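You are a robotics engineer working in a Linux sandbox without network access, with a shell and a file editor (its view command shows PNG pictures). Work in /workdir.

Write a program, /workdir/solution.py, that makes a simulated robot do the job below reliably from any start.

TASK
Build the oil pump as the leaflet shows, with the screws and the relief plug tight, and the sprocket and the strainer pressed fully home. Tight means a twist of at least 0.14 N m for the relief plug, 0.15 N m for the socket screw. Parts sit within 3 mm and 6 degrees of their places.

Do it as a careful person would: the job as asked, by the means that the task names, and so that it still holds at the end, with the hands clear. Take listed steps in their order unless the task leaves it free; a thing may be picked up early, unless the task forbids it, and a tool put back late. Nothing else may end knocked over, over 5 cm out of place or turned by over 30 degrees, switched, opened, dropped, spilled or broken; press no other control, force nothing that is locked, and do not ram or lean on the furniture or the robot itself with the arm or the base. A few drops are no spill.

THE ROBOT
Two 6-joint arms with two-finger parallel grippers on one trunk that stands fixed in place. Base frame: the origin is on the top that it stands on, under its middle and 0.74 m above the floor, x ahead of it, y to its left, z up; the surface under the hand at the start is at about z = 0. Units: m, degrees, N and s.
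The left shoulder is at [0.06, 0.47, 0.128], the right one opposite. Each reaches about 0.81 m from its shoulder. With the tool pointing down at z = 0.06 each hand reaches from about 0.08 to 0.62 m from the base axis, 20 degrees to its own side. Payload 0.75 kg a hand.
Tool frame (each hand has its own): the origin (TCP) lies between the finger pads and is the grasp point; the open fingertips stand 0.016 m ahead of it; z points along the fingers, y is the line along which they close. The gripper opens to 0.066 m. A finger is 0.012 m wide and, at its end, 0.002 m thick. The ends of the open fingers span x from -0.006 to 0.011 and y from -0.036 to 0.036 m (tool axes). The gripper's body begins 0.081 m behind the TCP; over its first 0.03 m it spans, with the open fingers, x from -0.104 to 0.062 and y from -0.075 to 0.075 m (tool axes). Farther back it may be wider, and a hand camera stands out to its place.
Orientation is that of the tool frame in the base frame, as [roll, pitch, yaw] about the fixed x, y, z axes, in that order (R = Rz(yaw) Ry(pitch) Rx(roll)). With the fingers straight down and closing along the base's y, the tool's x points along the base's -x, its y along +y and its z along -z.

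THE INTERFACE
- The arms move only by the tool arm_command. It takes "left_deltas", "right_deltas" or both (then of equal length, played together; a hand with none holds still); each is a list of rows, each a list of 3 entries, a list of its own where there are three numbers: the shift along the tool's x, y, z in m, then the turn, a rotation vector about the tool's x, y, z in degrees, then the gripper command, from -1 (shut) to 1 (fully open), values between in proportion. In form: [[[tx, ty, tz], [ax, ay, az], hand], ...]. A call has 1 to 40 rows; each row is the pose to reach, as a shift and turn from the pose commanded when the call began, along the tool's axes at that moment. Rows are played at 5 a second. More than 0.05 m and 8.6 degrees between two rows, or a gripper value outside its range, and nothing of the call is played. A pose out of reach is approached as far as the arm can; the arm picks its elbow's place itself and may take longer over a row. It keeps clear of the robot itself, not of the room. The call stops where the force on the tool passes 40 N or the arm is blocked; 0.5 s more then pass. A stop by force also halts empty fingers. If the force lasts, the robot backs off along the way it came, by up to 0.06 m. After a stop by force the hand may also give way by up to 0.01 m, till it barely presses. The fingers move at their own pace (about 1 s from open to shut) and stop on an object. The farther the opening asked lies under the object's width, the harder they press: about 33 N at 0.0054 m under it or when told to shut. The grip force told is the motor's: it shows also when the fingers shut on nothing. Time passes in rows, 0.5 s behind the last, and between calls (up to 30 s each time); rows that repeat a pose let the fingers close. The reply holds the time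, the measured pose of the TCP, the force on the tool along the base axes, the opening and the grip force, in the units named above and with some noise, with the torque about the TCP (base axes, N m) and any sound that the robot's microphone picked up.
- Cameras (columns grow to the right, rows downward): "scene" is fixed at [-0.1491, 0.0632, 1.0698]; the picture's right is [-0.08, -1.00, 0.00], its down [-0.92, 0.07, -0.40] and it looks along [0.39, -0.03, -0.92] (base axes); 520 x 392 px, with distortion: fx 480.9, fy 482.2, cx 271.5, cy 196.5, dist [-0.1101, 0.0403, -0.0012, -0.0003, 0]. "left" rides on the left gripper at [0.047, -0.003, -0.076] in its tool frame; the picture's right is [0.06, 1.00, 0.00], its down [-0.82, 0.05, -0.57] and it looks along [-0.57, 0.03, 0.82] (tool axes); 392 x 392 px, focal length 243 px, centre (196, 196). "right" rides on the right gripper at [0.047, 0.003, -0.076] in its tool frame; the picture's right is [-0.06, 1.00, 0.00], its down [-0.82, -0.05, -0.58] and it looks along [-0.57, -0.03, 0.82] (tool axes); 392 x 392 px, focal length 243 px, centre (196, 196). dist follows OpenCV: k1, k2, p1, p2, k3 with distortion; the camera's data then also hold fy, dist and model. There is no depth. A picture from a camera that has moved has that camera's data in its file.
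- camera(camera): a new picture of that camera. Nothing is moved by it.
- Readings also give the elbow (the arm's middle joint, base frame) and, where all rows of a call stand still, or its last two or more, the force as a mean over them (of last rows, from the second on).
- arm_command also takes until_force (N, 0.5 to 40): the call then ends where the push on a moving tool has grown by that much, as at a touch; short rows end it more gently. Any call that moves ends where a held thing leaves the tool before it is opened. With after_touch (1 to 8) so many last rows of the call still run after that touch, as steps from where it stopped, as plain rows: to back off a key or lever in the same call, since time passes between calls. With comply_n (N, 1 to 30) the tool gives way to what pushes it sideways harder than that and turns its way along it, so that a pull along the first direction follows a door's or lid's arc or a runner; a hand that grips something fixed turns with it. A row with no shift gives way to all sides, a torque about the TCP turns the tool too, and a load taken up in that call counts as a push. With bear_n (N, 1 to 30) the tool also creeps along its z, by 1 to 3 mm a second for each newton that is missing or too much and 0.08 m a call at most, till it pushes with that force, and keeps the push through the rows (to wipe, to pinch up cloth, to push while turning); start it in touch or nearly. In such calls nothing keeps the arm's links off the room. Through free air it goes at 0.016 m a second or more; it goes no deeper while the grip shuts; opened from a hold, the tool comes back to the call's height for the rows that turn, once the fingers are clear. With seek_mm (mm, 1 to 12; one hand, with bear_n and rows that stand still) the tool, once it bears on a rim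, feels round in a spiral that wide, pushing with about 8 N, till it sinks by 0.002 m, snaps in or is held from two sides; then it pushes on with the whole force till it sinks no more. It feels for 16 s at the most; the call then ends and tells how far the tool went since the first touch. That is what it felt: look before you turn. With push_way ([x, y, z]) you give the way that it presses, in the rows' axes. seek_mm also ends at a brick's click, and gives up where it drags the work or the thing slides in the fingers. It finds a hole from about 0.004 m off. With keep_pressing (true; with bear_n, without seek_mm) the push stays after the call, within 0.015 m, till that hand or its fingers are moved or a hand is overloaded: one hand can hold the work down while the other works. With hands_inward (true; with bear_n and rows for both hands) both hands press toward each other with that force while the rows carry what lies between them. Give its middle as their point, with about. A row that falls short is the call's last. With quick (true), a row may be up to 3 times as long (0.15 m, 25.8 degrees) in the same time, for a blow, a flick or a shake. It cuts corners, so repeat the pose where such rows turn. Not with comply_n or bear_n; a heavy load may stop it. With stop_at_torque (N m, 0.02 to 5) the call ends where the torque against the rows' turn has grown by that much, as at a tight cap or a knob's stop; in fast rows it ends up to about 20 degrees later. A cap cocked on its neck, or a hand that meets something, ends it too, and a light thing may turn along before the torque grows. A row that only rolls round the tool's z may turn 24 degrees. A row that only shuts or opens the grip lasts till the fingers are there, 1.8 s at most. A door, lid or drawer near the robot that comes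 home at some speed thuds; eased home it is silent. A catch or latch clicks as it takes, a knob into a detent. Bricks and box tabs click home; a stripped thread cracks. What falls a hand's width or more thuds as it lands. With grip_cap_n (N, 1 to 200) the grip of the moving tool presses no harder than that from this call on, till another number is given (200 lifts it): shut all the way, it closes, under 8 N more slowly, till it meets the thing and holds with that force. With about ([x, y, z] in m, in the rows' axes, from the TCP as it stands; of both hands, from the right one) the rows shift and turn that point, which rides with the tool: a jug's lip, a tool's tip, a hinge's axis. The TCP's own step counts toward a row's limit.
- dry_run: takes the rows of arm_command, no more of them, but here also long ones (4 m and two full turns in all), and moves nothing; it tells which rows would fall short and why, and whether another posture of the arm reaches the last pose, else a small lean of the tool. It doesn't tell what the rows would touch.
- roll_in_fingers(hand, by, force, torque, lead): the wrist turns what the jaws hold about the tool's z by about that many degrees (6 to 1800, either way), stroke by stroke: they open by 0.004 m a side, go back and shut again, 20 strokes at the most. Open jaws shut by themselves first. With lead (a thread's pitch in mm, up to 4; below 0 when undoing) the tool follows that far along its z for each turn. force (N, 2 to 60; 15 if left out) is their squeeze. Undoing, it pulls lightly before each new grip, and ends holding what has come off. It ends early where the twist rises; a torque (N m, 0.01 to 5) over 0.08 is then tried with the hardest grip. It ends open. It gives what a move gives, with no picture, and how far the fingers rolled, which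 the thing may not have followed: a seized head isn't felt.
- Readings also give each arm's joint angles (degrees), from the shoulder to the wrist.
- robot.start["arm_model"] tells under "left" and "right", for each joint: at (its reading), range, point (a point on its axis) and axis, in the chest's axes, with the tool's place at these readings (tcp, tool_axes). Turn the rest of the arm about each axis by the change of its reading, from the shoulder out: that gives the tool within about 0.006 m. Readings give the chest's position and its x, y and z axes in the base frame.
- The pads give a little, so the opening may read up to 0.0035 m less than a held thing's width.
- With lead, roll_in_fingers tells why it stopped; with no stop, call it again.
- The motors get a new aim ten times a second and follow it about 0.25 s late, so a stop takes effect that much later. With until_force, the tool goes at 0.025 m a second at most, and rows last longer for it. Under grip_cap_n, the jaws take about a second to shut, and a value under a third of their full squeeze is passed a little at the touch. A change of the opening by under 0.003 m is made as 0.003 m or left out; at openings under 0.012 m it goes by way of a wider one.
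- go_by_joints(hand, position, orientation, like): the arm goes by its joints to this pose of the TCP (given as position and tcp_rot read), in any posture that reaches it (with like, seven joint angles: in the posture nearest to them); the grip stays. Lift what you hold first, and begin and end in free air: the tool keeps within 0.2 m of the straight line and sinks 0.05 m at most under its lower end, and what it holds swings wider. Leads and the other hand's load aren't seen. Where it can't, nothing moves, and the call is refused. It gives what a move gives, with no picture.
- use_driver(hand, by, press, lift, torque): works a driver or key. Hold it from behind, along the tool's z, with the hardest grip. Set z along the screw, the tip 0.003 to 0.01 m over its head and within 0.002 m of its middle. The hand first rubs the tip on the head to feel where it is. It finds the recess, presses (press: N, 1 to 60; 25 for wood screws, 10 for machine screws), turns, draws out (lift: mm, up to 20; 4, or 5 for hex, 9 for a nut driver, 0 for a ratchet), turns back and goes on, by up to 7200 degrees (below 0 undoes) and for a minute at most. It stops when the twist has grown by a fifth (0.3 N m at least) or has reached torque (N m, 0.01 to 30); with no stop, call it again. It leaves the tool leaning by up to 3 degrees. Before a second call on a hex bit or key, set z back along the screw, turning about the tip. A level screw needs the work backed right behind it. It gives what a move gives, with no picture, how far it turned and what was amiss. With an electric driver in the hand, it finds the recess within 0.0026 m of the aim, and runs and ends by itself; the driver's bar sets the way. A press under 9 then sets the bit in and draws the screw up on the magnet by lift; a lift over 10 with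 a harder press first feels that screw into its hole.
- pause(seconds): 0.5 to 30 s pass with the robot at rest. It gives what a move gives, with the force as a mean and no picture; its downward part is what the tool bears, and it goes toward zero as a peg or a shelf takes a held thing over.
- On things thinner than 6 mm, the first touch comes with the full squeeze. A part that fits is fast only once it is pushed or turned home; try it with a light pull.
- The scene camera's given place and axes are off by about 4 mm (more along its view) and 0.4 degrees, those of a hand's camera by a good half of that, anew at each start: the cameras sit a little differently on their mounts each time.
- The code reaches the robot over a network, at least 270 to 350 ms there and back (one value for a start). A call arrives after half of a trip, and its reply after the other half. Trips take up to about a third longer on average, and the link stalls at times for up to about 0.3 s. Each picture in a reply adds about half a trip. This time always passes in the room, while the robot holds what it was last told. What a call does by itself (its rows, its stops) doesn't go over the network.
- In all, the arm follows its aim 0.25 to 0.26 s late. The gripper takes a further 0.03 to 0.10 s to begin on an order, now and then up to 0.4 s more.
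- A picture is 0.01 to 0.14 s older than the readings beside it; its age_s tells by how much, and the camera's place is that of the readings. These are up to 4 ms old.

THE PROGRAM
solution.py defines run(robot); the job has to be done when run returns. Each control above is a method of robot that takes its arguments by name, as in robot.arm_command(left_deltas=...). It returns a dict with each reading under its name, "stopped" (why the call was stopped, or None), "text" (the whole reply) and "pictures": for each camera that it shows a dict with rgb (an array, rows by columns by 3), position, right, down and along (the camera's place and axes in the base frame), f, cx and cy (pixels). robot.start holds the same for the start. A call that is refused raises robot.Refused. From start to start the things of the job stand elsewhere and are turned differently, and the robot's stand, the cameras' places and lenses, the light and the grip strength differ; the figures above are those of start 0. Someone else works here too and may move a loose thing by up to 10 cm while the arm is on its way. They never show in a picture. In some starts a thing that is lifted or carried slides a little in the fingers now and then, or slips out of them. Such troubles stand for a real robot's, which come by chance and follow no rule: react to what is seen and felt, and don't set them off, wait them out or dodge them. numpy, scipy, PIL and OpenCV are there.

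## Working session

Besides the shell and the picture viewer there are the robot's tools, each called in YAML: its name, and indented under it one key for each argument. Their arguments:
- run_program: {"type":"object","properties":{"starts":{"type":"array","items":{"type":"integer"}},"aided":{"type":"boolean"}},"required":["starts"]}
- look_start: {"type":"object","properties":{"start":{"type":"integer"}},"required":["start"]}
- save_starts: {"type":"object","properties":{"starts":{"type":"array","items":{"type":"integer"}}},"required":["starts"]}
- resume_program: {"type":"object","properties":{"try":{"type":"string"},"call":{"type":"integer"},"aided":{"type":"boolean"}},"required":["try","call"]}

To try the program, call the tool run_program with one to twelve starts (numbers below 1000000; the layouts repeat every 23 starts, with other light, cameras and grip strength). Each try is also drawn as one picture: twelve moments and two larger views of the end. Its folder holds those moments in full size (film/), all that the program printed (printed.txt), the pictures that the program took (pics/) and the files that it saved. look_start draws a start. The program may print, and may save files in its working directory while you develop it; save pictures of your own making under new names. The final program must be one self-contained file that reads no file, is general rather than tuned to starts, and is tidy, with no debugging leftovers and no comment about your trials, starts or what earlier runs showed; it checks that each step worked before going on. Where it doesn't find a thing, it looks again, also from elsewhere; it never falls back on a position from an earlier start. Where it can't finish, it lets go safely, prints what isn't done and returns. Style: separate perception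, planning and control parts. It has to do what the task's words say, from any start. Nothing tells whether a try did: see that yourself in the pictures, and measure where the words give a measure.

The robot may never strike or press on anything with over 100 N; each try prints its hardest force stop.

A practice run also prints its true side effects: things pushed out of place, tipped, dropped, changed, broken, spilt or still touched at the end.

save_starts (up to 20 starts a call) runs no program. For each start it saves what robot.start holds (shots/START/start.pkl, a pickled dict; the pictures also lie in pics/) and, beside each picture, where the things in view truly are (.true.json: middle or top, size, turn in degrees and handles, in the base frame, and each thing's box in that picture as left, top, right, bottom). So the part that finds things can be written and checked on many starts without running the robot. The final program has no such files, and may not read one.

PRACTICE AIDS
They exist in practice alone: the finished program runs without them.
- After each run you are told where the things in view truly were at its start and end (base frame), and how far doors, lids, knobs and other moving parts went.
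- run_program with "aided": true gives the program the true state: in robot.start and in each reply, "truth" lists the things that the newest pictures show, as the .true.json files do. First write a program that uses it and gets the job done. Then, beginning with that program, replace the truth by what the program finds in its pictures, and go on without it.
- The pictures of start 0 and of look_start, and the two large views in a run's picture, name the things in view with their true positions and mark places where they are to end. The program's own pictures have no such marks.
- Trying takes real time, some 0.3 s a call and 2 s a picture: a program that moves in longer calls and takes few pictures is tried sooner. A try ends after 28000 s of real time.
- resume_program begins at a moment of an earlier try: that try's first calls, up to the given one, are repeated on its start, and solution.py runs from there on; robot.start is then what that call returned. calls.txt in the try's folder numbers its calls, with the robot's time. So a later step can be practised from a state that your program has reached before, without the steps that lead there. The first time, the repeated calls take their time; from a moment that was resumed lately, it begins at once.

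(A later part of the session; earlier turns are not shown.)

```bash
cd /workdir && cat src/65_arm* src/67_eye* src/70_planner*
```

```text
class Trouble(Exception):
    """A step has gone wrong in a way that another try may mend."""


class Friction:
    """Learns how far each joint's aim has to lead it: for its sag, and for a dry friction that grows with its load."""

    def __init__(self):
        self.states = np.array([[0.0] * 6, [0, -0.165, -0.15, -0.55, -0.45, 0],
                                [0.11, 0.14, 0.12, 0.13, 0.17, 0.12], [0, 0.105, 0.1, 0.3, 0.3, 0]]).T
        self.covariance = np.tile(np.diag([0.06, 0.03, 0.08, 0.025]) ** 2, (6, 1, 1))

    @staticmethod
    def causes(loads, ways):
        return np.c_[np.ones(6), loads, ways * np.ones(6), ways * np.abs(loads)]

    def lead(self, loads, ways):
        return (self.states * self.causes(loads, ways)).sum(1)

    def expect_change(self, spread):
        self.covariance[:, 0, 0] += spread ** 2

    def learn(self, lead, loads, moved):
        """A joint that has come to rest in free air trails its aim by all of these."""
        self.expect_change(0.015)
        causes = self.causes(loads, np.sign(moved))
        for joint in np.flatnonzero(np.abs(moved) > 0.6):
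            h, P = causes[joint], self.covariance[joint]
            miss = lead[joint] - h @ self.states[joint]
            variance = h @ P @ h + max(0.17, abs(miss) / 2) ** 2
            self.states[joint] += P @ h * miss / variance
            self.covariance[joint] = P - np.outer(P @ h, h @ P) / variance


class Arm:
    """Moves one arm to true poses, against the friction and the softness of its joints."""

    FULL_OPENING = 66.0
    SHOULDER = 1
    SCATTER = np.array([0.1, 0.1, 0.12, 0.1, 0.1, 0.1])
    STIFFNESS = np.radians([43, 255, 275, 12, 100, 10])

    def __init__(self, robot, side):
        self.robot, self.side, start = robot, side, robot.start
        chest = pose(np.array(start["chest position"]) * 1000, nearest_rotation(np.array(start["chest axes"]).T))
        self.chain = Chain(start["arm_model"][side], chest)
        self.calibration, self.friction = Calibration(self.chain), Friction()
        self.note(start)
        self.aim, self.asked_opening = self.joints, self.FULL_OPENING

    def note(self, reply):
        """Takes in the readings of a reply; the reading of the tool's pose sharpens those of the joints."""
        def reading(name):
            return np.array(reply[f"{self.side}_{name}"], float)

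        self.read = pose(reading("position") * 1000, from_angles(*reading("tcp_rot")))
        joints = reading("joint angles")[Chain.JOINTS]
        J, miss = self.chain.jacobian(joints), difference(self.read, self.chain.place(joints)[0])
        self.joints = joints + np.linalg.solve(J.T @ J + 0.5 * np.eye(6), J.T @ miss)
        self.opening, self.force = float(reading("opening")) * 1000, reading("ft_force")
        self.twist, self.reply = -reading("torque") @ self.read[:3, 2], reply

    def tool(self):
        return self.calibration.predict(self.joints)[0]

    def aim_for(self, joints, ways=0):
        return joints + self.friction.lead(self.chain.gravity_loads(joints), ways)

    def relax(self):
        """Sets the aim to where the joints are, so that the arm pushes on nothing."""
        self.aim = self.aim_for(self.joints)
        T = self.chain.place(self.aim)[0]
        self.note(self.robot.go_by_joints(hand=self.side, position=(T[:3, 3] / 1000).tolist(),
                                          orientation=to_angles(T[:3, :3]).tolist(),
                                          like=np.insert(self.aim, 2, 0.0).tolist()))

    def command(self, steps, **options):
        """Plays rows, given as poses from the commanded one; a call that is cut short leaves the arm relaxed."""
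        grip = 2 * self.asked_opening / self.FULL_OPENING - 1
        rows = [[(shift / 1000).tolist(), turn.tolist(), grip] for shift, turn in steps]
        self.note(self.robot.arm_command(**{self.side + "_deltas": rows}, **options))
        self.stop = self.reply["stopped"]
        if not self.stop and "bear_n" not in options and np.abs(self.aim - self.joints).max() > 8:
            self.stop = "it is far from its aim"
        dev_command(self, options)  #DEV
        if self.stop:
            self.relax()
        return not self.stop

    def play(self, aims, **options):
        """Commands these joint angles, one set to a row."""
        while aims:
            back, steps = inverse(self.chain.place(self.aim)[0]), []
            for aim in aims[:40]:
                step = back @ self.chain.place(aim)[0]
                if np.abs(aim - self.aim).sum() > 170 and np.linalg.norm(rotation_vector(step[:3, :3])) > 140:
                    break
                steps.append((step[:3, 3], rotation_vector(step[:3, :3])))
            self.aim, aims = aims[len(steps) - 1], aims[len(steps):]
            if not self.command(steps, **options):
                raise Trouble(f"the {self.side} arm was stopped: {self.stop}")

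    def rows_to(self, last, aim, stride):
        """Even steps from one aim to another, none longer than the stride or than a row may turn."""
        count = 1
        while True:
            aims = np.linspace(last, aim, count + 1)
            poses = [self.chain.place(a)[0] for a in aims]
            steps = np.array([difference(b, a) for a, b in zip(poses, poses[1:])]).reshape(-1, 2, 3)
            over = max((np.linalg.norm(steps, axis=2) / (stride, 7.5)).max(), np.abs(aims[1] - aims[0]).max() / 12)
            if over <= 1:
                return list(aims[1:])
            count = int(np.ceil(count * over))

    def follow(self, *legs, stride=40.0, free=True, extra=0.0):
        """Goes along legs, each a list of joint readings; it takes up the joints' slack first and rests after each."""
        aims, here = [self.aim], self.joints
        for leg in legs:
            for index, there in enumerate(leg):
                moved = there - here
                ways = np.clip(moved / 0.05, -1, 1)
                if index == 0 and np.abs(moved).max() > 1:
                    aims += self.rows_to(aims[-1], self.aim_for(here, ways), 40.0)
                aims += self.rows_to(aims[-1], self.aim_for(there, ways) + ways * extra, stride)
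                here = there
            aims += aims[-1:] * 2
        self.play(aims[1:] + [self.aim_for(here)])
        if free:
            self.friction.learn(aims[-1] - self.joints, self.chain.gravity_loads(self.joints), moved)

    def straight(self, start, end, near):
        """Joint readings along a straight line between true poses, or None if it leaves the arm's reach."""
        path = []
        for T in between(start, end, int(np.linalg.norm(end[:3, 3] - start[:3, 3]) / 25) + 1):
            near = self.calibration.joints_for(T, near)
            if near is None:
                return None
            path.append(near)
        return path

    def move(self, target, stride=12.0, free=True):
        """Goes straight to a true pose nearby."""
        path = self.straight(self.tool(), target, self.joints)
        if path is None:
            raise Trouble(f"the {self.side} arm can't reach")
        self.follow(path, stride=stride, free=free)

    def grip(self, opening, **options):
        self.asked_opening = min(opening, self.FULL_OPENING)
        self.play([self.aim] * 2, **options)

    def dip_way(self, point):
        """How a point of the tool moves for each mm that the shoulder alone raises it, and the turn for that."""
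        motion = lever(self.tool()[:3, :3] @ point)[:3] @ self.chain.jacobian(self.joints)[:, self.SHOULDER]
        return motion / motion[2], np.eye(6)[self.SHOULDER] / motion[2]

    def dip(self, point, depth):
        """Lowers a point of the tool by the shoulder alone, which leaves no sideways scatter."""
        self.follow([self.joints - depth * self.dip_way(point)[1]], stride=4.0, free=False)

    def correction(self, miss, point, tolerance):
        """The change of joints that best makes up for a miss at a point of the tool, moving few of them."""
        J = lever(self.tool()[:3, :3] @ point) @ self.chain.jacobian(self.joints) / tolerance[:, None]
        miss, options = miss / tolerance, []
        for used in list(itertools.product((0, 1), repeat=6))[1:]:
            change = np.linalg.lstsq(J * used, miss, rcond=None)[0] * used
            options.append((np.sum((J @ change - miss) ** 2) + 0.5 * np.sum((J * self.SCATTER * used) ** 2), change))
        return min(options, key=lambda option: option[0])[1]

    def line_up(self, target, point, heights, sideways, turn=0.6, tries=8):
        """Brings a point of the tool to where a dip of the shoulder takes it to its place in the target pose.

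        It ends between the two heights over that place, and gives the sideways miss that is left.
        """
        tolerance, extra = np.array([sideways, sideways, 0.8, 0.6, 0.6, turn]), np.zeros(6)
        for attempt in range(tries + 1):
            tool, way = self.tool(), self.dip_way(point)[0]
            miss = np.r_[apply(target, point) - apply(tool, point), difference(target, tool)[3:]]
            inside = heights[0] <= -miss[2] <= heights[1]
            miss[:3] += way * (-miss[2] if inside else np.mean(heights))
            near = np.hypot(*miss[:2]) < sideways * (1 + 0.5 * attempt / tries)
            if attempt == tries or (inside and near and (np.abs(miss[3:]) < 1.5 * tolerance[3:]).all()):
                log("    line_up", attempt, miss)  #DEV
                return np.hypot(*miss[:2])
            before, change = self.joints, self.correction(miss, point, tolerance)
            self.follow([before + change], free=False, extra=extra)
            short = np.abs(change) - (self.joints - before) * np.sign(change)
            extra = np.where(change == 0, extra, (extra + 0.5 * short.clip(-0.25, 0.25)).clip(-0.3, 0.6))

    def press(self, target, force, point):
        """Goes on to a true pose with a push straight down; each joint is led by as much as it will give."""
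        goal = self.calibration.joints_for(target, self.joints)
        J = lever(target[:3, :3] @ point)[:3] @ self.chain.jacobian(goal)
        give = np.degrees(J.T @ (-force * UP)) / 1000 / self.STIFFNESS
        aim = self.aim_for(goal, 0.5 * np.clip((goal - self.joints) / 0.3, -1, 1)) + give
        self.play(self.rows_to(self.aim, aim, 5.0) + [aim] * 3)

    def ease(self):
        """Takes a push back by degrees."""
        self.play(self.rows_to(self.aim, self.aim_for(self.joints), 10.0))

    def bear(self, force, seek=None, turns=(0.0, 0.0)):
        """Pushes straight down, feeling round for a hole or turning about the upright if asked; then relaxes."""
        down = -self.tool()[2, :3]
        options = {"bear_n": force, **({"seek_mm": seek} if seek else {})}
        if down[2] < 0.999:
            options["push_way"] = down.tolist()
        if self.command([(np.zeros(3), down * turn) for turn in turns], **options):
            self.relax()

    def roll(self, angle, step=22.0, **options):
        """Turns the wrist alone, clockwise as seen from behind; tells whether it went all the way."""
        count = int(np.ceil(abs(angle) / step))
        self.aim = self.aim + angle * self.chain.clockwise
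        turns = np.r_[np.arange(1, count + 1), count] / count * angle
        return self.command([(np.zeros(3), UP * turn) for turn in turns], **options)


class Eye:
    """The camera of one hand: finds its own place on the hand, the hand's place in the room, and things."""

    def __init__(self, robot, arm):
        self.robot, self.arm = robot, arm
        self.told_mount = inverse(arm.read) @ View(robot.start["pictures"][arm.side]).told_pose
        self.mount, self.mount_information = self.told_mount, information_of([2.5] * 3 + [0.25] * 3)

    def shoot(self):
        """A new picture, with the fingers masked."""
        view = View(self.robot.camera(camera=self.arm.side)["pictures"][self.arm.side])
        view.free = 1 - view.silhouette(fingers_shape(self.arm.opening), inverse(self.mount), 3)
        return view

    def camera(self):
        """The camera's believed pose and the covariance of that."""
        tool, covariance = self.arm.calibration.predict(self.arm.joints)
        to_camera = lever(tool[:3, :3] @ self.mount[:3, 3])
        return tool @ self.mount, to_camera @ covariance @ to_camera.T

    def learn_mount(self):
        """Finds the camera's place from the outline of the empty fingers; tells whether that showed well."""
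        view = self.shoot()
        view.free[:] = 1
        fingers = Thing("fingers", finger_edges(self.arm.opening))
        fit = Fit(view, self.mount, [fingers], self.mount_information).run((16, 10, 6, 4, 3, 2, 2))
        if fit.share() > 0.6:
            self.mount, self.mount_information = fit.camera, np.linalg.inv(fit.covariance[:6, :6])
        return fit.share() > 0.6

    def fix(self, view, things, moving=(), blockers=()):
        """Refines the camera's pose on things whose place is known; gives the fit, or None if they don't show."""
        camera, covariance = self.camera()
        spread = np.sqrt(np.diag(covariance))
        doubt = spread[3:].max() + spread[:3].max() / 3
        starts = [camera] + (likely_turns(view, camera, things, min(3 * doubt, 8), 3) if doubt > 1 else [])
        reaches = (9, 6, 4, 3, 2, 2) if doubt > 0.4 else (5, 3, 2, 2)
        fits = [Fit(view, camera, things, np.linalg.inv(covariance), moving, blockers).run(reaches, c) for c in starts]
        fit = max(fits, key=Fit.count)
        if fit.share() < 0.45 or fit.count() < 30:
            return None
        tool = fit.camera @ inverse(self.mount)
        to_tool = lever(tool[:3, 3] - fit.camera[:3, 3])
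        self.arm.calibration.learn(self.arm.joints, tool, to_tool @ fit.covariance[-7:-1, -7:-1] @ to_tool.T)
        return fit


# ---------------------------------------------------------------------------------------------------------
# Planning: grasps and routes that keep clear of everything
# ---------------------------------------------------------------------------------------------------------

class Room:
    """The obstacles as convex solids in the base frame."""

    def __init__(self, things):
        self.planes, lows, highs = [], [], []
        for thing in things:
            for points, planes in thing.shape.solids:
                normals, points = planes[:, :3] @ thing.pose[:3, :3].T, apply(thing.pose, points)
                self.planes.append(np.c_[normals, planes[:, 3] - normals @ thing.pose[:3, 3]])
                lows.append(points.min(0))
                highs.append(points.max(0))
        self.lows, self.highs = np.array(lows), np.array(highs)

    def gaps(self, points, margins, floor=0.0):
        """The gap to the bench and to each solid that is near, in multiples of the points' margins."""
        gaps, reach = [((points[:, 2] - floor) / margins).min()], 2 * margins[:, None]
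        low, high = points - reach, points + reach
        for k in np.flatnonzero(((self.highs > low.min(0)) & (self.lows < high.max(0))).all(1)):
            near = ((self.highs[k] > low) & (self.lows[k] < high)).all(1)
            if near.any():
                planes = self.planes[k]
                gaps.append(((points[near] @ planes[:, :3].T + planes[:, 3]).max(1) / margins[near]).min())
        return np.array(gaps)


class Planner:
    """Chooses how one arm holds things and which way it goes."""

    PITCHES = (0, -14, 14, -24, 24, -33, 33)

    def __init__(self, arm, bench):
        self.arm, self.bench = arm, bench

    def room(self, *without):
        return Room([t for t in self.bench.obstacles() if t not in without])

    def joints_at(self, tool):
        """Joint readings for a true pose, or None if the arm doesn't get there with ease."""
        joints = self.arm.chain.reach(tool)
        joints = None if joints is None else self.arm.calibration.joints_for(tool, joints)
        return joints if joints is not None and self.arm.chain.allows(joints) else None

    def cost(self, room, tool, points, rise=45.0, margin=1.5):
        """How awkward it is to come down to this pose; infinite if it can't be done."""
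        joints = self.arm.chain.reach(tool)
        if joints is None or abs(joints[5]) > 160 or self.arm.chain.reach(shifted(tool, UP * rise)) is None:
            return np.inf
        gaps = room.gaps(apply(tool, points), margin + 0.1 * (16 - points[:, 2]).clip(0, 110))
        if gaps.min() < 0.3:
            return np.inf
        stretch, bent = max(0, 55 - joints[2]) / 25, max(0, 45 - joints[4]) / 15
        return 4 * np.sum(np.maximum(0, 1.6 - gaps) ** 2) + stretch ** 2 + bent ** 2 + (joints[5] / 200) ** 4

    def best(self, room, tools, opening):
        """The cost and the index of the least awkward of these poses."""
        points = gripper_points(opening)
        costs = [self.cost(room, tool, points) for tool in tools]
        return min(costs), int(np.argmin(costs))

    def grasp(self, part, opening):
        """The cost, the tool's pose on the part, and the part's turn against the body, for the best way to fit it."""
        room, bench, options = self.room(part), self.bench, []
        fitting, height = bench.fitting_turn(part), max(part.let_go, BODY_TOP + 2 - part.hold[2])
        for pitch in self.PITCHES:
            leaning = (abs(pitch) / 14) ** 2 * (4 if part.push else 1) + (pitch > 0)
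            if options and leaning > min(o[0] for o in options):
                break
            axes = [pointing_down(yaw, pitch) for yaw in np.arange(90, 450, part.grasp_period or 15)]
            holds = [pose(part.hold - R @ FINGERTIP, R) for R in axes]
            points = gripper_points(opening)
            picks = np.array([self.cost(room, part.pose @ hold, points) for hold in holds])
            for index in np.argsort(picks)[:2 if part.period else 1]:
                if np.isfinite(picks[index]):
                    turns = fitting + np.arange(0, 360, part.period or 15)
                    tools = [bench.place_of(part, height, turn) @ holds[index] for turn in turns]
                    cost, best = self.best(room, tools, part.width + 6)
                    options.append((leaning + picks[index] + cost, holds[index], turns[best]))
        return min(options, key=lambda option: option[0], default=(np.inf, None, None))

    def upright_over(self, point, opening, *without):
        """The cost and the pose of the least awkward way to have the fingertips straight down at a point."""
        tools = [pose(point + FINGERTIP, pointing_down(yaw)) for yaw in range(0, 360, 15)]
        cost, best = self.best(self.room(*without), tools, opening)
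        return cost, tools[best]

    def stroke(self, part, point, opening):
        """The upright pose from which the wrist can turn farthest round a part, and how far that is."""
        chain, room, points = self.arm.chain, self.room(part), gripper_points(opening)
        middle = next((T for T in (pose(point + FINGERTIP, pointing_down(yaw)) for yaw in (0, 120)) if chain.reach(T) is not None), None)
        if middle is None:
            return None, 0
        angles = np.arange(-165, 166, 5) - chain.reach(middle) @ chain.clockwise
        tools = [middle @ flat_pose(0, 0, 0, angle) for angle in angles]
        margins = 1.0 + 0.03 * (16 - points[:, 2])
        free = [room.gaps(apply(tool, points), margins).min() > 1 for tool in tools]
        log("    stroke", "".join(".#"[not f] for f in free))  #DEV
        runs = [list(run) for is_free, run in itertools.groupby(range(len(free)), free.__getitem__) if is_free]
        longest = max(runs, key=len, default=[0])
        return tools[longest[0]], angles[longest[-1]] - angles[longest[0]]

    def view(self, point, mount, distance, yaw):
        """A pose from which the camera shows a point from this distance, facing about the given way."""
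        room, points, options = self.room(), gripper_points(Arm.FULL_OPENING), []
        for turn, pitch in itertools.product((0, 20, -20, 40, -40, 65, -65, 90, -90), (0, 12, -12, 24)):
            camera = pose(R=pointing_down(yaw + turn, pitch)) @ mount
            tool = pose(point - unit(camera[:3, :3] @ (0, -0.15, 1)) * distance - camera[:3, 3], pointing_down(yaw + turn, pitch))
            options.append((self.cost(room, tool, points, 10, 25) + (turn / 40) ** 2 + (pitch / 20) ** 2, tool))
        cost, tool = min(options, key=lambda option: option[0])
        return tool if np.isfinite(cost) else None

    def column(self, tool, joints):
        """Heights and joint readings straight up from a true pose, as far as the arm reaches."""
        column = [(tool[2, 3], joints)]
        for height in np.arange(tool[2, 3] + 22, 300, 22):
            joints = self.arm.calibration.joints_for(shifted(tool, UP * (height - tool[2, 3])), joints)
            if joints is None or joints[2] < 28 or not self.arm.chain.allows(joints):
                break
            column.append((height, joints))
        return column

    def drawn_in(self, joints, radius, level):
        """The joint readings with the tool no farther out from the shoulder than the radius, and at least so high."""
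        chain = self.arm.chain
        tool = chain.place(joints)[0]
        outward = (tool[:3, 3] - chain.points[1]) * (1, 1, 0)
        shift = unit(outward) * min(0, radius - np.linalg.norm(outward)) + UP * max(0, level - tool[2, 3])
        near = chain.solve(shifted(tool, shift), joints)
        return joints if near is None or not chain.allows(near) else near

    def route(self, goal, load):
        """Legs of joint readings to a true pose: up, across and down, with the points of a load in the tool's frame."""
        arm, room, last, options = self.arm, self.room(), self.joints_at(goal), []
        if last is None:
            raise Trouble(f"the {arm.side} arm can't reach")
        points = np.vstack([gripper_points(arm.FULL_OPENING)[::3], load])
        columns = self.column(arm.tool(), arm.joints), self.column(goal, last)
        for level, radius in itertools.product((0, 110, 150, 190, 230, 280), (None, 400, 300)):
            rising, sinking = ([q for k, (z, q) in enumerate(column) if k == 0 or z < level + 11] for column in columns)
            across = [self.drawn_in(q[-1], radius, level) for q in (rising, sinking) if radius] + sinking[-1:]
            options.append((self.least_gap(room, rising[-1:] + across, points), [rising[1:], across, sinking[-2::-1]]))
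            if options[-1][0] >= 1:
                break
        gap, legs = max(options, key=lambda option: option[0])
        log("    route", len(options), round(gap, 2))  #DEV
        if gap < 0.3:
            raise Trouble(f"the {arm.side} arm finds no free way")
        return [leg for leg in legs if leg]

    def least_gap(self, room, path, points):
        """The least gap on a way through the joints, in multiples of what is wanted."""
        least, chain = np.inf, self.arm.chain
        margins = np.r_[np.where(points[:, 2] > -60, 16.0, 22.0), [55.0] * 5]
        for here, there in zip(path, path[1:]):
            for joints in np.linspace(here, there, int(np.abs((there - here) * (1, 1, 1, 0.4, 0.5, 0.3)).max() / 2.5) + 2):
                tool, pivots = self.arm.calibration.predict(joints)[0], chain.place(joints)[1]
                forearm = np.linspace(pivots[2], pivots[4], 5)
                least = min(least, room.gaps(np.vstack([apply(tool, points), forearm]), margins, 20).min())
        return least
```

```bash
cd /workdir && cat src/80_hand* src/90_job* dev/rec.py dev/e1.py dev/e2.py dev/build.sh dev/lg.sh dev/ed.py dev/see.py
```

```text
# ---------------------------------------------------------------------------------------------------------
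# Control: what one hand can do
# ---------------------------------------------------------------------------------------------------------

class Hand:
    """One arm with its camera, and the part that it holds."""

    SPARE_OPENING = 14.0

    def __init__(self, robot, side, bench):
        self.arm, self.bench, self.side = Arm(robot, side), bench, side
        self.eye, self.planner = Eye(robot, self.arm), Planner(self.arm, bench)
        self.held = None

    def look(self, *loose):
        """Finds where the hand truly is, and where the given things are."""
        view, bench = self.eye.shoot(), self.bench
        blockers = [bench.key] + [p for p in bench.standing() if p not in loose and p not in bench.landmarks()]
        if self.held:
            blockers.append(Thing("held", self.held.shape, self.arm.tool() @ self.grasp))
        things = [t for t in bench.landmarks() if t not in loose] + list(loose)
        before = self.arm.tool()  #DEV
        fit = self.eye.fix(view, things, loose, blockers)
        dev_look(self, fit, before, things, loose)  #DEV
        return view, fit

    def travel(self, goal, opening=None):
        if opening:
            self.arm.asked_opening = min(opening, Arm.FULL_OPENING)
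        load = apply(self.grasp, self.held.shape.corners()[::3]) if self.held else np.zeros((0, 3))
        self.arm.follow(*self.planner.route(goal, load))

    def rise(self, height, stride=12.0):
        self.arm.move(shifted(self.arm.tool(), UP * height), stride)

    def refine(self, part):
        """Looks again at a part that lies loose."""
        if part.seat:
            return self.look()
        part.information = information_of([4, 4, 0.2, 0.1, 0.1, 6 if part.period else 3])
        fit = self.look(part)[1]
        if fit is None or fit.share(part) < 0.4:
            raise Trouble(f"the {part.name} doesn't show where it was")
        part.pose = fit.pose_of(part)

    def pick(self, part, hold):
        """Takes a part with the tool at the given pose in its frame, and lifts it clear."""
        arm = self.arm
        over = part.shape.corners()[:, 2].max() - part.hold[2]
        self.travel(shifted(part.pose @ hold, UP * (over + 35)), part.width + self.SPARE_OPENING)
        self.refine(part)
        arm.move(shifted(part.pose @ hold, UP * (over + 4)))
        self.refine(part)
        arm.line_up(shifted(part.pose @ hold, UP * over), FINGERTIP, (1, 7), 2.0, 2.0)
        arm.move(shifted(part.pose @ hold, UP * 0.3), 6.0)
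        arm.line_up(part.pose @ hold, FINGERTIP, (-0.7, 0.9), 0.7, 1.0, 5)
        before = inverse(arm.tool()) @ part.pose
        arm.grip(0, grip_cap_n=part.squeeze)
        log("  gripped", part.name, arm.opening, "moved", difference(inverse(arm.tool()) @ part.pose, before))  #DEV
        if not part.width - 4 < arm.opening < part.width + 4:
            raise Trouble(f"the fingers missed the {part.name}")
        self.grasp = inverse(arm.tool()) @ part.pose
        self.grasp[1, 3] -= apply(self.grasp, part.hold)[1]
        self.held = part
        self.bench.in_hand.append(part)
        arm.relax()
        arm.friction.expect_change(0.1)
        arm.calibration.expect_change()
        arm.move(shifted(arm.tool(), UP * 16), 5.0, free=False)
        self.rise(25)

    def check_grasp(self, view):
        """Refines the part's place in the fingers."""
        part = self.held
        thing = Thing(part.name, part.shape, self.grasp)
        to_hold = lever(self.grasp[:3, :3] @ part.hold)
        turn = 3.0 if part.period else 0.3
        thing.information = to_hold.T @ information_of([0.6, 0.15, 0.4, 0.5, 0.7, turn]) @ to_hold
        fit = Fit(view, self.eye.mount, [thing], None, [thing]).run((8, 6, 4, 3, 2, 2))
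        dev_grasp(self, fit, thing)  #DEV
        if fit.share() > 0.45 and fit.count() > 12:
            self.grasp = fit.pose_of(thing)

    def depth_under(self, height):
        return height - apply(inverse(self.bench.body.pose), (self.arm.tool() @ self.grasp)[:3, 3])[2]

    def tool_for(self, height, turn):
        return self.bench.place_of(self.held, height, turn) @ inverse(self.grasp)

    def bring(self, turn):
        """Carries the part to just over its place."""
        part = self.held
        self.travel(self.tool_for(part.mouths[0] + 25, turn))
        self.check_grasp(self.look()[0])

    def enter(self, mouth, turn):
        """Brings the part's foot in at a mouth."""
        arm, part = self.arm, self.held
        depth = min(2.2, mouth - part.let_go - 2.5)
        for attempt in range(4):
            arm.move(self.tool_for(mouth + 3, turn), 6.0, free=mouth == part.mouths[0] and not attempt)
            view = self.look()[0]
            if mouth == part.mouths[0]:
                self.check_grasp(view)
            foot = apply(self.grasp, (*part.hold[:2], 0))
            arm.line_up(self.tool_for(mouth, turn), foot, (1.2, 3.5), 0.35, 0.5 if part.period else 3.0)
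            arm.dip(foot, 5.5 - self.depth_under(mouth))
            dev_depth(self, "dipped", mouth, turn)  #DEV
            if abs(self.depth_under(mouth) - 0.3) > 0.9 and self.depth_under(mouth) < depth:
                arm.dip(foot, 7.0 - self.depth_under(mouth))
                dev_depth(self, "dipped again", mouth, turn)  #DEV
            if self.depth_under(mouth) < depth:
                arm.bear(6, seek=3)
                dev_depth(self, "sought", mouth, turn)  #DEV
            if self.depth_under(mouth) >= depth:
                return
        raise Trouble(f"the {part.name} doesn't go in")

    def lower(self, turn):
        """Takes a part that has entered down to where it is let go."""
        arm, part = self.arm, self.held
        target, foot = self.tool_for(part.let_go, turn), self.grasp[:3, 3]
        arm.move(target, 4.0, free=False)
        dev_depth(self, "lowered", part.let_go, turn)  #DEV
        for force in (4, 8, 13, 18, 23) if part.push else (4, 8):
            if self.depth_under(part.let_go) > (-0.3 if part.push else -1.5):
                break
            arm.press(target, force, foot)
            dev_depth(self, f"pressed {force}", part.let_go, turn)  #DEV
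        arm.ease()
        if self.depth_under(part.let_go) < -4:
            raise Trouble(f"the {part.name} sticks")

    def press_home(self, part):
        """Presses a part down with the fingertips; gives how far above its home it stays."""
        arm, (opening, height) = self.arm, part.pressed_at
        point = self.bench.place_of(part, part.home + height)[:3, 3]
        cost, tool = self.planner.upright_over(point, opening, part)
        top = part.shape.corners()[:, 2].max()
        self.travel(shifted(tool, UP * (top - height + 30)))
        arm.grip(opening, grip_cap_n=200)
        self.look()
        arm.move(shifted(tool, UP * 9), 6.0)
        arm.line_up(shifted(tool, UP * 2), FINGERTIP, (4, 8), 0.6, 3.0, 5)
        for force in (6, 14, 22, 28, part.push):
            arm.press(tool, force, FINGERTIP)
            log("  tips", force, difference(arm.tool(), tool), "F", arm.force)  #DEV
        left = arm.tool()[2, 3] - tool[2, 3]
        arm.ease()
        arm.move(shifted(tool, UP * (top - height + 30)), 8.0)
        return left

    def turn_down(self, part):
        """Runs a threaded part down with the fingers, stroke by stroke, and tightens it."""
        arm, bench = self.arm, self.bench
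        height, opening = part.let_go, part.width * (1.16 if part.grasp_period else 1) + 6

        def grip_point():
            return bench.place_of(part, max(height + part.hold[2], part.home + part.hold[2] + 0.5))[:3, 3]

        start, span = self.planner.stroke(part, bench.place_of(part, part.home + part.hold[2] + 1)[:3, 3], opening)
        if part.grasp_period:
            ahead = (yaw_of(start @ pose(R=pointing_down(0))) + 90 - yaw_of(part.pose)) % part.grasp_period
            start, span = start @ flat_pose(0, 0, 0, ahead), (span - ahead) // part.grasp_period * part.grasp_period
        log("  turning", part.name, span)  #DEV
        tool = pose(grip_point() + FINGERTIP, start[:3, :3])
        self.travel(shifted(tool, UP * 45), opening)
        self.look()
        arm.move(shifted(tool, UP * 12))
        self.look()
        arm.move(tool, 6.0)
        for stroke in range(16):
            tool = pose(grip_point() + FINGERTIP, start[:3, :3])
            arm.line_up(tool, FINGERTIP, (-0.5, 1.2), 0.9, 3.0, 4)
            arm.grip(0, grip_cap_n=200)
            before = arm.joints
            whole = arm.roll(span, stop_at_torque=0.1)
            turned = (arm.joints - before) @ arm.chain.clockwise
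            height -= turned / 360 * part.lead
            log("  stroke", turned, "open", arm.opening, "twist", arm.twist, "joints", arm.joints - before, "z", height)  #DEV
            if not whole:
                for k in range(8):
                    before = arm.joints
                    arm.roll(3.0, 1.5)
                    log("     step", (arm.joints - before) @ arm.chain.clockwise, "twist", arm.twist, "open", arm.opening)  #DEV
                    if arm.twist > 0.42:
                        break
                arm.relax()
            arm.grip(opening)
            part.pose = bench.place_of(part, height)
            self.measure(part)
            if not whole:
                break
            arm.roll(-turned)
        self.rise(45)

    def release(self, spare=7.0):
        arm, part = self.arm, self.held
        part.pose = arm.tool() @ self.grasp
        arm.grip(arm.opening + spare)
        self.held = None
        self.bench.in_hand.remove(part)
        arm.friction.expect_change(0.1)
        arm.calibration.expect_change()

    def withdraw(self, part):
        """Rises clear of a part that was let go."""
        self.arm.move(shifted(self.arm.tool(), UP * (part.shape.corners()[:, 2].max() - part.hold[2] + 30)), 8.0)

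    def measure(self, part):
        """Finds the height and the turn of a part in its place."""
        part.information = information_of([0.3, 0.3, 2.0, 0.3, 0.3, 4.0])
        fit = self.look(part)[1]
        if fit and fit.share(part) > 0.4:
            part.pose = fit.pose_of(part)


# ---------------------------------------------------------------------------------------------------------
# The job
# ---------------------------------------------------------------------------------------------------------

class Job:
    def __init__(self, robot):
        self.robot, self.bench = robot, Bench(None)
        self.hands = [Hand(robot, side, self.bench) for side in ("left", "right")]
        self.bench.trunk = Thing("robot", trunk_shape([hand.arm.chain.points[1] for hand in self.hands]))
        self.active = None

    def rest_pose(self, hand):
        shoulder = hand.arm.chain.points[1]
        return pose((shoulder[0] + 200, 0.85 * shoulder[1], 240), pointing_down(0))

    def use(self, hand):
        """Gives the bench to one hand."""
        if self.active not in (None, hand):
            self.active.travel(self.rest_pose(self.active))
        self.active = hand

    def prepare(self):
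        for hand in self.hands:
            arm = hand.arm
            arm.relax()
            arm.follow([arm.chain.reach(self.rest_pose(hand))])
        dev_truth(self)  #DEV
        self.bench.seat_parts()
        for hand in self.hands:
            arm, inward = hand.arm, -np.sign(hand.arm.chain.points[1][1])
            self.use(hand)
            arm.follow([arm.chain.reach(pose((150, -300 * inward, 200), pointing_down(0, -20)))])
            for opening in (66, 25):
                arm.grip(opening)
                log("mount", hand.eye.learn_mount())  #DEV
            arm.asked_opening = 66
            for yaw, distance in ((50, 270), (95, 200)):
                point = apply(self.bench.body.pose, (0, 0, 40))
                hand.travel(hand.planner.view(point, hand.eye.mount, distance, yaw * inward))
                hand.look()

    def fit(self, part):
        bench = self.bench
        plans = [(*hand.planner.grasp(part, part.width + Hand.SPARE_OPENING), hand) for hand in self.hands]
        cost, hold, turn, hand = min(plans, key=lambda plan: plan[0])
        log(part.name, hand.side, "cost", cost, "hold", None if hold is None else to_angles(hold[:3, :3]), "turn", turn)  #DEV
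        if not np.isfinite(cost):
            raise Trouble(f"no hand can fit the {part.name}")
        self.use(hand)
        hand.pick(part, hold)
        hand.bring(turn)
        for mouth in part.mouths:
            hand.enter(mouth, turn)
        hand.lower(turn)
        hand.release()
        part.pose = bench.place_of(part, part.let_go if part.lead else part.home, yaw_of(inverse(bench.body.pose) @ part.pose))
        bench.fitted.append(part)
        hand.withdraw(part)
        hand.measure(part)
        if part.push:
            self.use(self.hands[0])
            log("left over home", self.hands[0].press_home(part))  #DEV
            self.hands[0].measure(part)

    def tighten(self, part):
        self.use(self.hands[0])
        self.hands[0].turn_down(part)


# ---- development harness ----
import pickle, time, os, sys, traceback
np.set_printoptions(precision=2, suppress=True, linewidth=190)
class Recorder:
    def __init__(s, robot):
        s.robot, s.start, s.Refused, s.log = robot, robot.start, robot.Refused, []
    def __getattr__(s, name):
        def call(**kw):
            try: r = getattr(s.robot, name)(**kw)
            except s.Refused as e:
                s.log.append((name, kw, ('refused', str(e)))); log('REFUSED', name, e); raise
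            s.log.append((name, kw, r)); DEV['clock'] = r.get('clock', DEV['clock']); DEV['n'] += 1; return r
        return call
    def save(s): pickle.dump((s.start, s.log), open('rec.pkl', 'wb'))
LOG = []; DEV = dict(clock=0, n=0, rec=None)
def log(*a):
    with open('log.txt', 'a') as f: print(f"{DEV['n']:4d} {DEV['clock']:6.0f}", *[round(float(x), 2) if isinstance(x, (float, np.floating)) else x for x in a], file=f)
def sound(r): return ' '.join(l for l in r['text'].split('\n') if not l.startswith(('left_','right_','clock','chest','left joints allow','right joints allow')))[:400]
def dev_command(arm, options):
    s = sound(arm.reply)
    if s.strip() or arm.stop: log('    !', arm.side, options, arm.stop, s)
TRUE = {'cover': 'pump cover', 'sprocket': 'chain sprocket', 'strainer': 'oil strainer'}
def true_name(n): return TRUE.get(n, 'socket screw' if n.startswith('screw') else 'dowel' if n.startswith('dowel') else n)
def truth_of(part, T):
    tr = [t for t in DEV['rec'].log[-1][2].get('truth', []) if t['name'] == true_name(part.name)]
    if not tr: return ''
    h = part.shape.corners()[:, 2].max(); c = apply(T, (0, 0, h / 2))
    t = min(tr, key=lambda t: np.linalg.norm(np.array(t['centre']) * 1000 - c))
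    return f"true-believed {np.array(t['centre']) * 1000 - c} yaw {t['yaw']} ({yaw_of(T):.1f}) tilt {t['tilt']} z {t['foot_top_z']}"
def dev_look(hand, fit, before, things, loose):
    a = hand.arm; held = [(hand.held.name, a.tool() @ hand.grasp)] if hand.held else []
    log(f'  look#{len(LOG)}', None if fit is None else (round(fit.share(), 2), fit.count()), difference(a.tool(), before), truth_of(hand.held, held[0][1]) if held else '')
    for p in loose:
        if fit: log('     ', p.name, round(fit.share(p), 2), fit.matched[p.name], difference(fit.pose_of(p), p.pose), 'z', fit.pose_of(p)[2, 3], truth_of(p, fit.pose_of(p)))
    LOG.append(('look', a.side, DEV['rec'].log[-1][2], hand.eye.camera()[0], hand.eye.mount, a.opening, [(t.name, fit.pose_of(t) if fit else t.pose) for t in things], held))
def dev_grasp(hand, fit, thing):
    log(f'  grasp#{len(LOG)}', round(fit.share(), 2), fit.count(), difference(fit.pose_of(thing), thing.pose))
    LOG.append(('grasp', hand.side, DEV['rec'].log[-1][2], hand.eye.mount, hand.eye.mount, hand.arm.opening, [], [(thing.name, fit.pose_of(thing))]))
def dev_depth(hand, tag, h, turn):
    log('  ' + tag, h, difference(hand.arm.tool() @ hand.grasp, hand.bench.place_of(hand.held, h, turn)), 'F', hand.arm.force, 'open', hand.arm.opening)
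def dev_truth(job):
    tr = {t['name']: t for t in job.robot.start['truth']}; tr.update({t['name']: t for t in job.robot.camera(camera='scene')['truth']}); b = job.bench
    sh = np.array(tr['hex key']['centre']) * 1000 - [307, -178, 70]
    b.body.pose = flat_pose(255 + sh[0], 95 + sh[1]); b.trays['left'].pose = flat_pose(255 + sh[0], 320 + sh[1]); b.trays['right'].pose = flat_pose(255 + sh[0], -140 + sh[1])
    t = tr['leaflet']; b.leaflet.pose = flat_pose(*np.array(t['centre'][:2]) * 1000, 0, t['yaw'] + 90) @ pose((-96, 0, 0))
    for p in b.parts:
        if not p.seat and true_name(p.name) in tr:
            t = tr[true_name(p.name)]; p.pose = flat_pose(*np.array(t['centre'][:2]) * 1000, 0, t['yaw'] + 90 * (p.name == 'cover'))
def _module(): sys.modules.setdefault(__name__, type(sys)(__name__)).__dict__.update({k: v for k, v in globals().items() if isinstance(v, type)})
def _robots(job, r):
    job.robot = r
    for h in job.hands: h.arm.robot = h.eye.robot = r
def checkpoint(job, name):
    r = job.robot; _robots(job, None); _module()
    pickle.dump((job, DEV['n'], DEV['clock']), open(f"cp_{name.replace(' ', '_')}.pkl", 'wb')); log('CHECKPOINT', name, 'call', DEV['n']); _robots(job, r)
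def restore(robot, path):
    _module(); job, DEV['n'], DEV['clock'] = pickle.load(open(path, 'rb')); _robots(job, robot)
    fresh = {p.name: p for p in list_parts()}
    for p in job.bench.parts: p.__dict__.update({k: v for k, v in fresh[p.name].__dict__.items() if k not in ('pose', 'information') and (k not in p.__dict__ or k in Part.__dataclass_fields__)})
    job.bench.body.shape = body_shape()
    for h in job.hands: h.arm.note(robot.pause(seconds=0.5)); h.arm.relax()
    return job
def run(robot):
    rec = DEV['rec'] = Recorder(robot)
    try: experiment(rec)
    except Exception: print(traceback.format_exc()[-700:]); log(traceback.format_exc()[-1500:])
    finally:
        rec.save(); pickle.dump(LOG, open('log.pkl', 'wb'))
def experiment(robot):
    job = Job(robot); job.prepare(); checkpoint(job, 'prep')
    for part in job.bench.parts[:13]:
        job.fit(part); checkpoint(job, part.name)
        if part.name == 'relief plug': job.tighten(part); checkpoint(job, 'plug tight')
def experiment(robot):
    job = restore(robot, '/workdir/runs/028_start8/cp_cover.pkl'); b = job.bench
    for part in b.parts[9:13]:
        job.fit(part); checkpoint(job, part.name)
    for part in b.parts[9:13]:
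        job.tighten(part); checkpoint(job, part.name + ' tight')
#!/bin/bash
# build.sh -> final program (without #DEV lines); build.sh a b -> src + dev/rec.py + dev/a.py + dev/b.py
cd /workdir
if [ -n "$1" ]; then cat src/*.py dev/rec.py > solution.py; for f in "$@"; do cat dev/$f.py >> solution.py; done
else cat src/*.py | grep -v '#DEV$' > solution.py; fi
python -m py_compile solution.py && wc -l solution.py
#!/bin/bash
# lg.sh RUN [regex] : compact log
f=$(ls -d /workdir/runs/$1*/log.txt | head -1)
grep -vE 'route [0-9]+ [1-9]' $f | grep -E "${2:-.}" | sed -E 's/  +/ /g; s/\[ /[/g; s/true-believed/t-b/' | cut -c1-${3:-150}
def sub(f,a,b,cnt=1):
    f=find(f); s=open(f).read(); assert a in s,(f,a); open(f,'w').write(s.replace(a,b,cnt))
def block(f,a,b,new):
    f=find(f); s=open(f).read(); i=s.index(a); j=s.index(b,i+1) if b else len(s); open(f,'w').write(s[:i]+new+s[j:])
def find(f):
    import glob
    return f if '/' in f else glob.glob(f'/workdir/src/*{f}*.py')[0]
exec(open('dev/lib.py').read())
SH={p.name:p.shape for p in list_parts()}; SH.update({'body':body_shape(),'left tray':tray_shape(55),'right tray':tray_shape(56)})
L=pickle.load(open(glob.glob(f'runs/{sys.argv[1]}*/log.pkl')[0],'rb'))
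ims=[];lab=[]
for a in sys.argv[2:]:
    i=int(a.rstrip('rf')); tag,side,r,cam,M,op,th,held=L[i]; v=View(r['pictures'][side]); v.free=1-v.silhouette(fingers_shape(op),inverse(M),1)
    sc=1 if 'f' in a else 2
    im=overlay(v,cam,[Thing(n,SH[n],T) for n,T in th+held],scale=sc) if 'r' not in a else cv2.resize(v.rgb.astype(np.uint8),None,fx=sc,fy=sc,interpolation=cv2.INTER_CUBIC)
    ims.append(im if 'f' in a else im[60:500,180:620]); lab.append(f'{i} {tag}')
mont(ims,'tmp/a.png',3,1,lab)
```

```bash
cd /workdir && dev/lg.sh 029 'step|turning|stroke |CHECK' 170 | sed -n '1,200p' | awk 'NR<=8 || /step|turning|CHECK/' | cut -c1-140
```

```text
 373 775 CHECKPOINT screw 1 call 373
 394 817 CHECKPOINT screw 2 call 394
 416 860 CHECKPOINT screw 3 call 416
 442 912 CHECKPOINT screw 4 call 442
 443 917 stroke ##...................####.........####...................####......
 443 917 turning screw 1 90.0
 451 934 stroke 89.57 open 11.5 twist 0.01 joints [-0.12 0.03 -0.04 0.09 -0.43 -89.57] z 49.19
 457 943 stroke 89.45 open 12.0 twist 0.03 joints [-0.09 -0.02 0.03 0.07 -0.5 -89.45] z 48.88
 548 1092 CHECKPOINT screw 1 tight call 548
 548 1092 turning screw 2 245.0
 615 1226 step 2.72 twist 0.14 open 11.5
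 616 1228 step 2.66 twist 0.09 open 11.5
 617 1229 step 2.93 twist 0.16 open 11.5
 618 1230 step 3.31 twist 0.14 open 11.5
 619 1232 step 2.74 twist 0.07 open 11.5
 620 1233 step 2.88 twist 0.14 open 11.7
 621 1235 step 2.79 twist 0.14 open 11.7
 622 1236 step 3.11 twist 0.16 open 12.0
 626 1242 CHECKPOINT screw 2 tight call 626
 626 1242 turning screw 3 90.0
 730 1410 CHECKPOINT screw 3 tight call 730
 730 1410 turning screw 4 330.0
 782 1522 step 2.22 twist 0.15 open 10.3
 783 1523 step 2.85 twist 0.18 open 10.6
 784 1525 step 2.84 twist 0.2 open 10.6
 785 1526 step 3.17 twist 0.11 open 10.6
 786 1528 step 2.57 twist 0.22 open 10.8
 787 1529 step 3.85 twist 0.15 open 10.8
 789 1532 step 3.81 twist 0.02 open 0.0
 790 1534 step 2.82 twist 0.01 open 0.0
 794 1540 CHECKPOINT screw 4 tight call 794
```

```bash
cd /workdir && ls runs/029_start8 | head -30; cat runs/029_start8/printed.txt | tail -5; python - <<'E'
import json,glob
for s in range(20):
    t=json.load(open(glob.glob(f'shots/{s}/pics/*scene*.true.json')[0]))
    t=t if isinstance(t,list) else t.get('things',t)
    k=[x for x in t if x['name']=='hex key']
    print(s,k[0] if s==0 else [(x['centre'],x['yaw']) for x in k])
E
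dev/lg.sh 029 'screw 4|stroke [0-9]|step' 150 | tail -32
```

```text
calls.txt
cp_screw_1.pkl
cp_screw_1_tight.pkl
cp_screw_2.pkl
cp_screw_2_tight.pkl
cp_screw_3.pkl
cp_screw_3_tight.pkl
cp_screw_4.pkl
cp_screw_4_tight.pkl
film
film.png
log.pkl
log.txt
pics
printed.txt
rec.pkl
solution.py
0 {'name': 'hex key', 'centre': [0.307, -0.178, 0.07], 'size': [0.08, 0.018, 0.11], 'yaw': -90.0, 'tilt': 0, 'foot_top_z': [0.015, 0.125], 'box': [348, 169, 385, 191]}
1 [([0.307, -0.178, 0.07], -90.0)]
2 [([0.307, -0.178, 0.07], -90.0)]
3 [([0.257, -0.178, 0.07], -90.0)]
4 [([0.307, -0.178, 0.07], -90.0)]
5 [([0.257, -0.228, 0.07], -90.0)]
6 [([0.307, -0.178, 0.07], -90.0)]
7 [([0.307, -0.178, 0.07], -90.0)]
8 [([0.257, -0.228, 0.07], -90.0)]
9 [([0.307, -0.178, 0.07], -90.0)]
10 [([0.307, -0.178, 0.07], -90.0)]
11 [([0.257, -0.228, 0.07], -90.0)]
12 [([0.307, -0.178, 0.07], -90.0)]
13 [([0.307, -0.178, 0.07], -90.0)]
14 [([0.307, -0.178, 0.07], -90.0)]
15 [([0.257, -0.228, 0.07], -90.0)]
16 [([0.307, -0.178, 0.07], -90.0)]
17 [([0.307, -0.178, 0.07], -90.0)]
18 [([0.307, -0.178, 0.07], -90.0)]
19 [([0.307, -0.178, 0.07], -90.0)]
 683 1336 stroke 89.33 open 12.2 twist 0.05 joints [0.28 0.05 -0. -0.02 -0.33 -89.33] z 46.7
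 692 1350 stroke 89.6 open 10.6 twist 0.05 joints [0.28 -0.1 0.08 -0.02 -0.31 -89.6 ] z 46.39
 698 1360 stroke 89.78 open 12.2 twist 0.06 joints [0.19 0.04 0.03 0.17 -0.3 -89.78] z 46.08
 704 1369 stroke 89.41 open 11.5 twist 0.05 joints [0.15 0.02 0.03 0.17 -0.28 -89.41] z 45.76
 709 1377 stroke 89.48 open 12.2 twist 0.08 joints [0.23 0.02 0.03 0.04 -0.3 -89.48] z 45.45
 714 1384 stroke 89.36 open 10.6 twist 0.05 joints [0.12 -0.04 0.1 0.05 -0.23 -89.36] z 45.14
 721 1396 stroke 89.53 open 12.2 twist 0.02 joints [0.21 0.01 0.06 0.05 -0.3 -89.53] z 44.83
 726 1404 stroke 89.76 open 11.5 twist 0.02 joints [0.14 0.02 0.01 0.23 -0.24 -89.76] z 44.52
 730 1410 turning screw 4 330.0
 739 1431 stroke 329.54 open 11.7 twist 0.05 joints [0.14 0. 0.13 -0.09 -0.13 -329.54] z 48.36
 741 1432 screw 4 0.53 19 [-0.21 -0.01 -0.21 -0.02 -0.11 0. ] z 48.14 t-b [0.23 0.01 0.86] yaw 22.0 (0.0) tilt 0 z [0.049, 0.077]
 745 1444 stroke 329.75 open 11.7 twist 0.07 joints [-0.04 0.08 0.05 0.12 -0.14 -329.75] z 47.21
 747 1446 screw 4 0.47 17 [-0.19 -0.03 -0.06 -0. -0.09 0. ] z 47.15 t-b [0.22 0.03 -0.15] yaw 50.0 (0.0) tilt 0 z [0.047, 0.075]
 751 1458 stroke 329.81 open 11.7 twist 0.04 joints [0.02 0.03 0.15 0.12 -0.1 -329.81] z 46.07
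 753 1460 screw 4 0.53 19 [-0.18 -0.05 0.14 0.02 -0.08 0. ] z 46.2 t-b [0.2 0.06 -0.2 ] yaw 83.0 (0.0) tilt 0 z [0.046, 0.074]
 758 1473 stroke 329.42 open 12.0 twist 0.01 joints [0.07 0.14 -0.01 -0.05 -0.11 -329.42] z 44.92
 760 1475 screw 4 0.5 18 [-0.19 0.01 -0.49 -0.03 -0.1 0. ] z 44.43 t-b [0.21 -0.01 0.57] yaw 112.0 (0.0) tilt 0 z [0.045, 0.073]
 764 1487 stroke 329.29 open 11.7 twist 0.04 joints [0.02 0.1 0.06 -0.05 -0.14 -329.29] z 43.78
 766 1488 screw 4 0.58 21 [-0.18 -0.05 -0.16 0.01 -0.09 -0. ] z 43.62 t-b [0.2 0.05 0.38] yaw 144.0 (-0.0) tilt 0 z [0.044, 0.072]
 771 1501 stroke 329.41 open 12.0 twist 0.05 joints [0.08 -0.02 0.18 -0.08 -0.21 -329.41] z 42.63
 773 1503 screw 4 0.53 19 [-0.17 0.03 -0.27 -0.05 -0.09 0. ] z 42.36 t-b [0.19 -0.04 0.64] yaw 174.0 (0.0) tilt 0 z [0.043, 0.071]
 781 1520 stroke 265.92 open 10.3 twist 0.07 joints [-0.22 0.04 -0.06 -0.03 -0.01 -265.92] z 41.71
 782 1522 step 2.22 twist 0.15 open 10.3
 783 1523 step 2.85 twist 0.18 open 10.6
 784 1525 step 2.84 twist 0.2 open 10.6
 785 1526 step 3.17 twist 0.11 open 10.6
 786 1528 step 2.57 twist 0.22 open 10.8
 787 1529 step 3.85 twist 0.15 open 10.8
 789 1532 step 3.81 twist 0.02 open 0.0
 790 1534 step 2.82 twist 0.01 open 0.0
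 793 1537 screw 4 0.62 15 [0. -0.02 0.07 0.01 0.01 0. ] z 41.78 t-b [-0. 0.02 0.22] yaw -81.0 (0.0) tilt 0 z [0.042, 0.07]
 794 1540 CHECKPOINT screw 4 tight call 794
```

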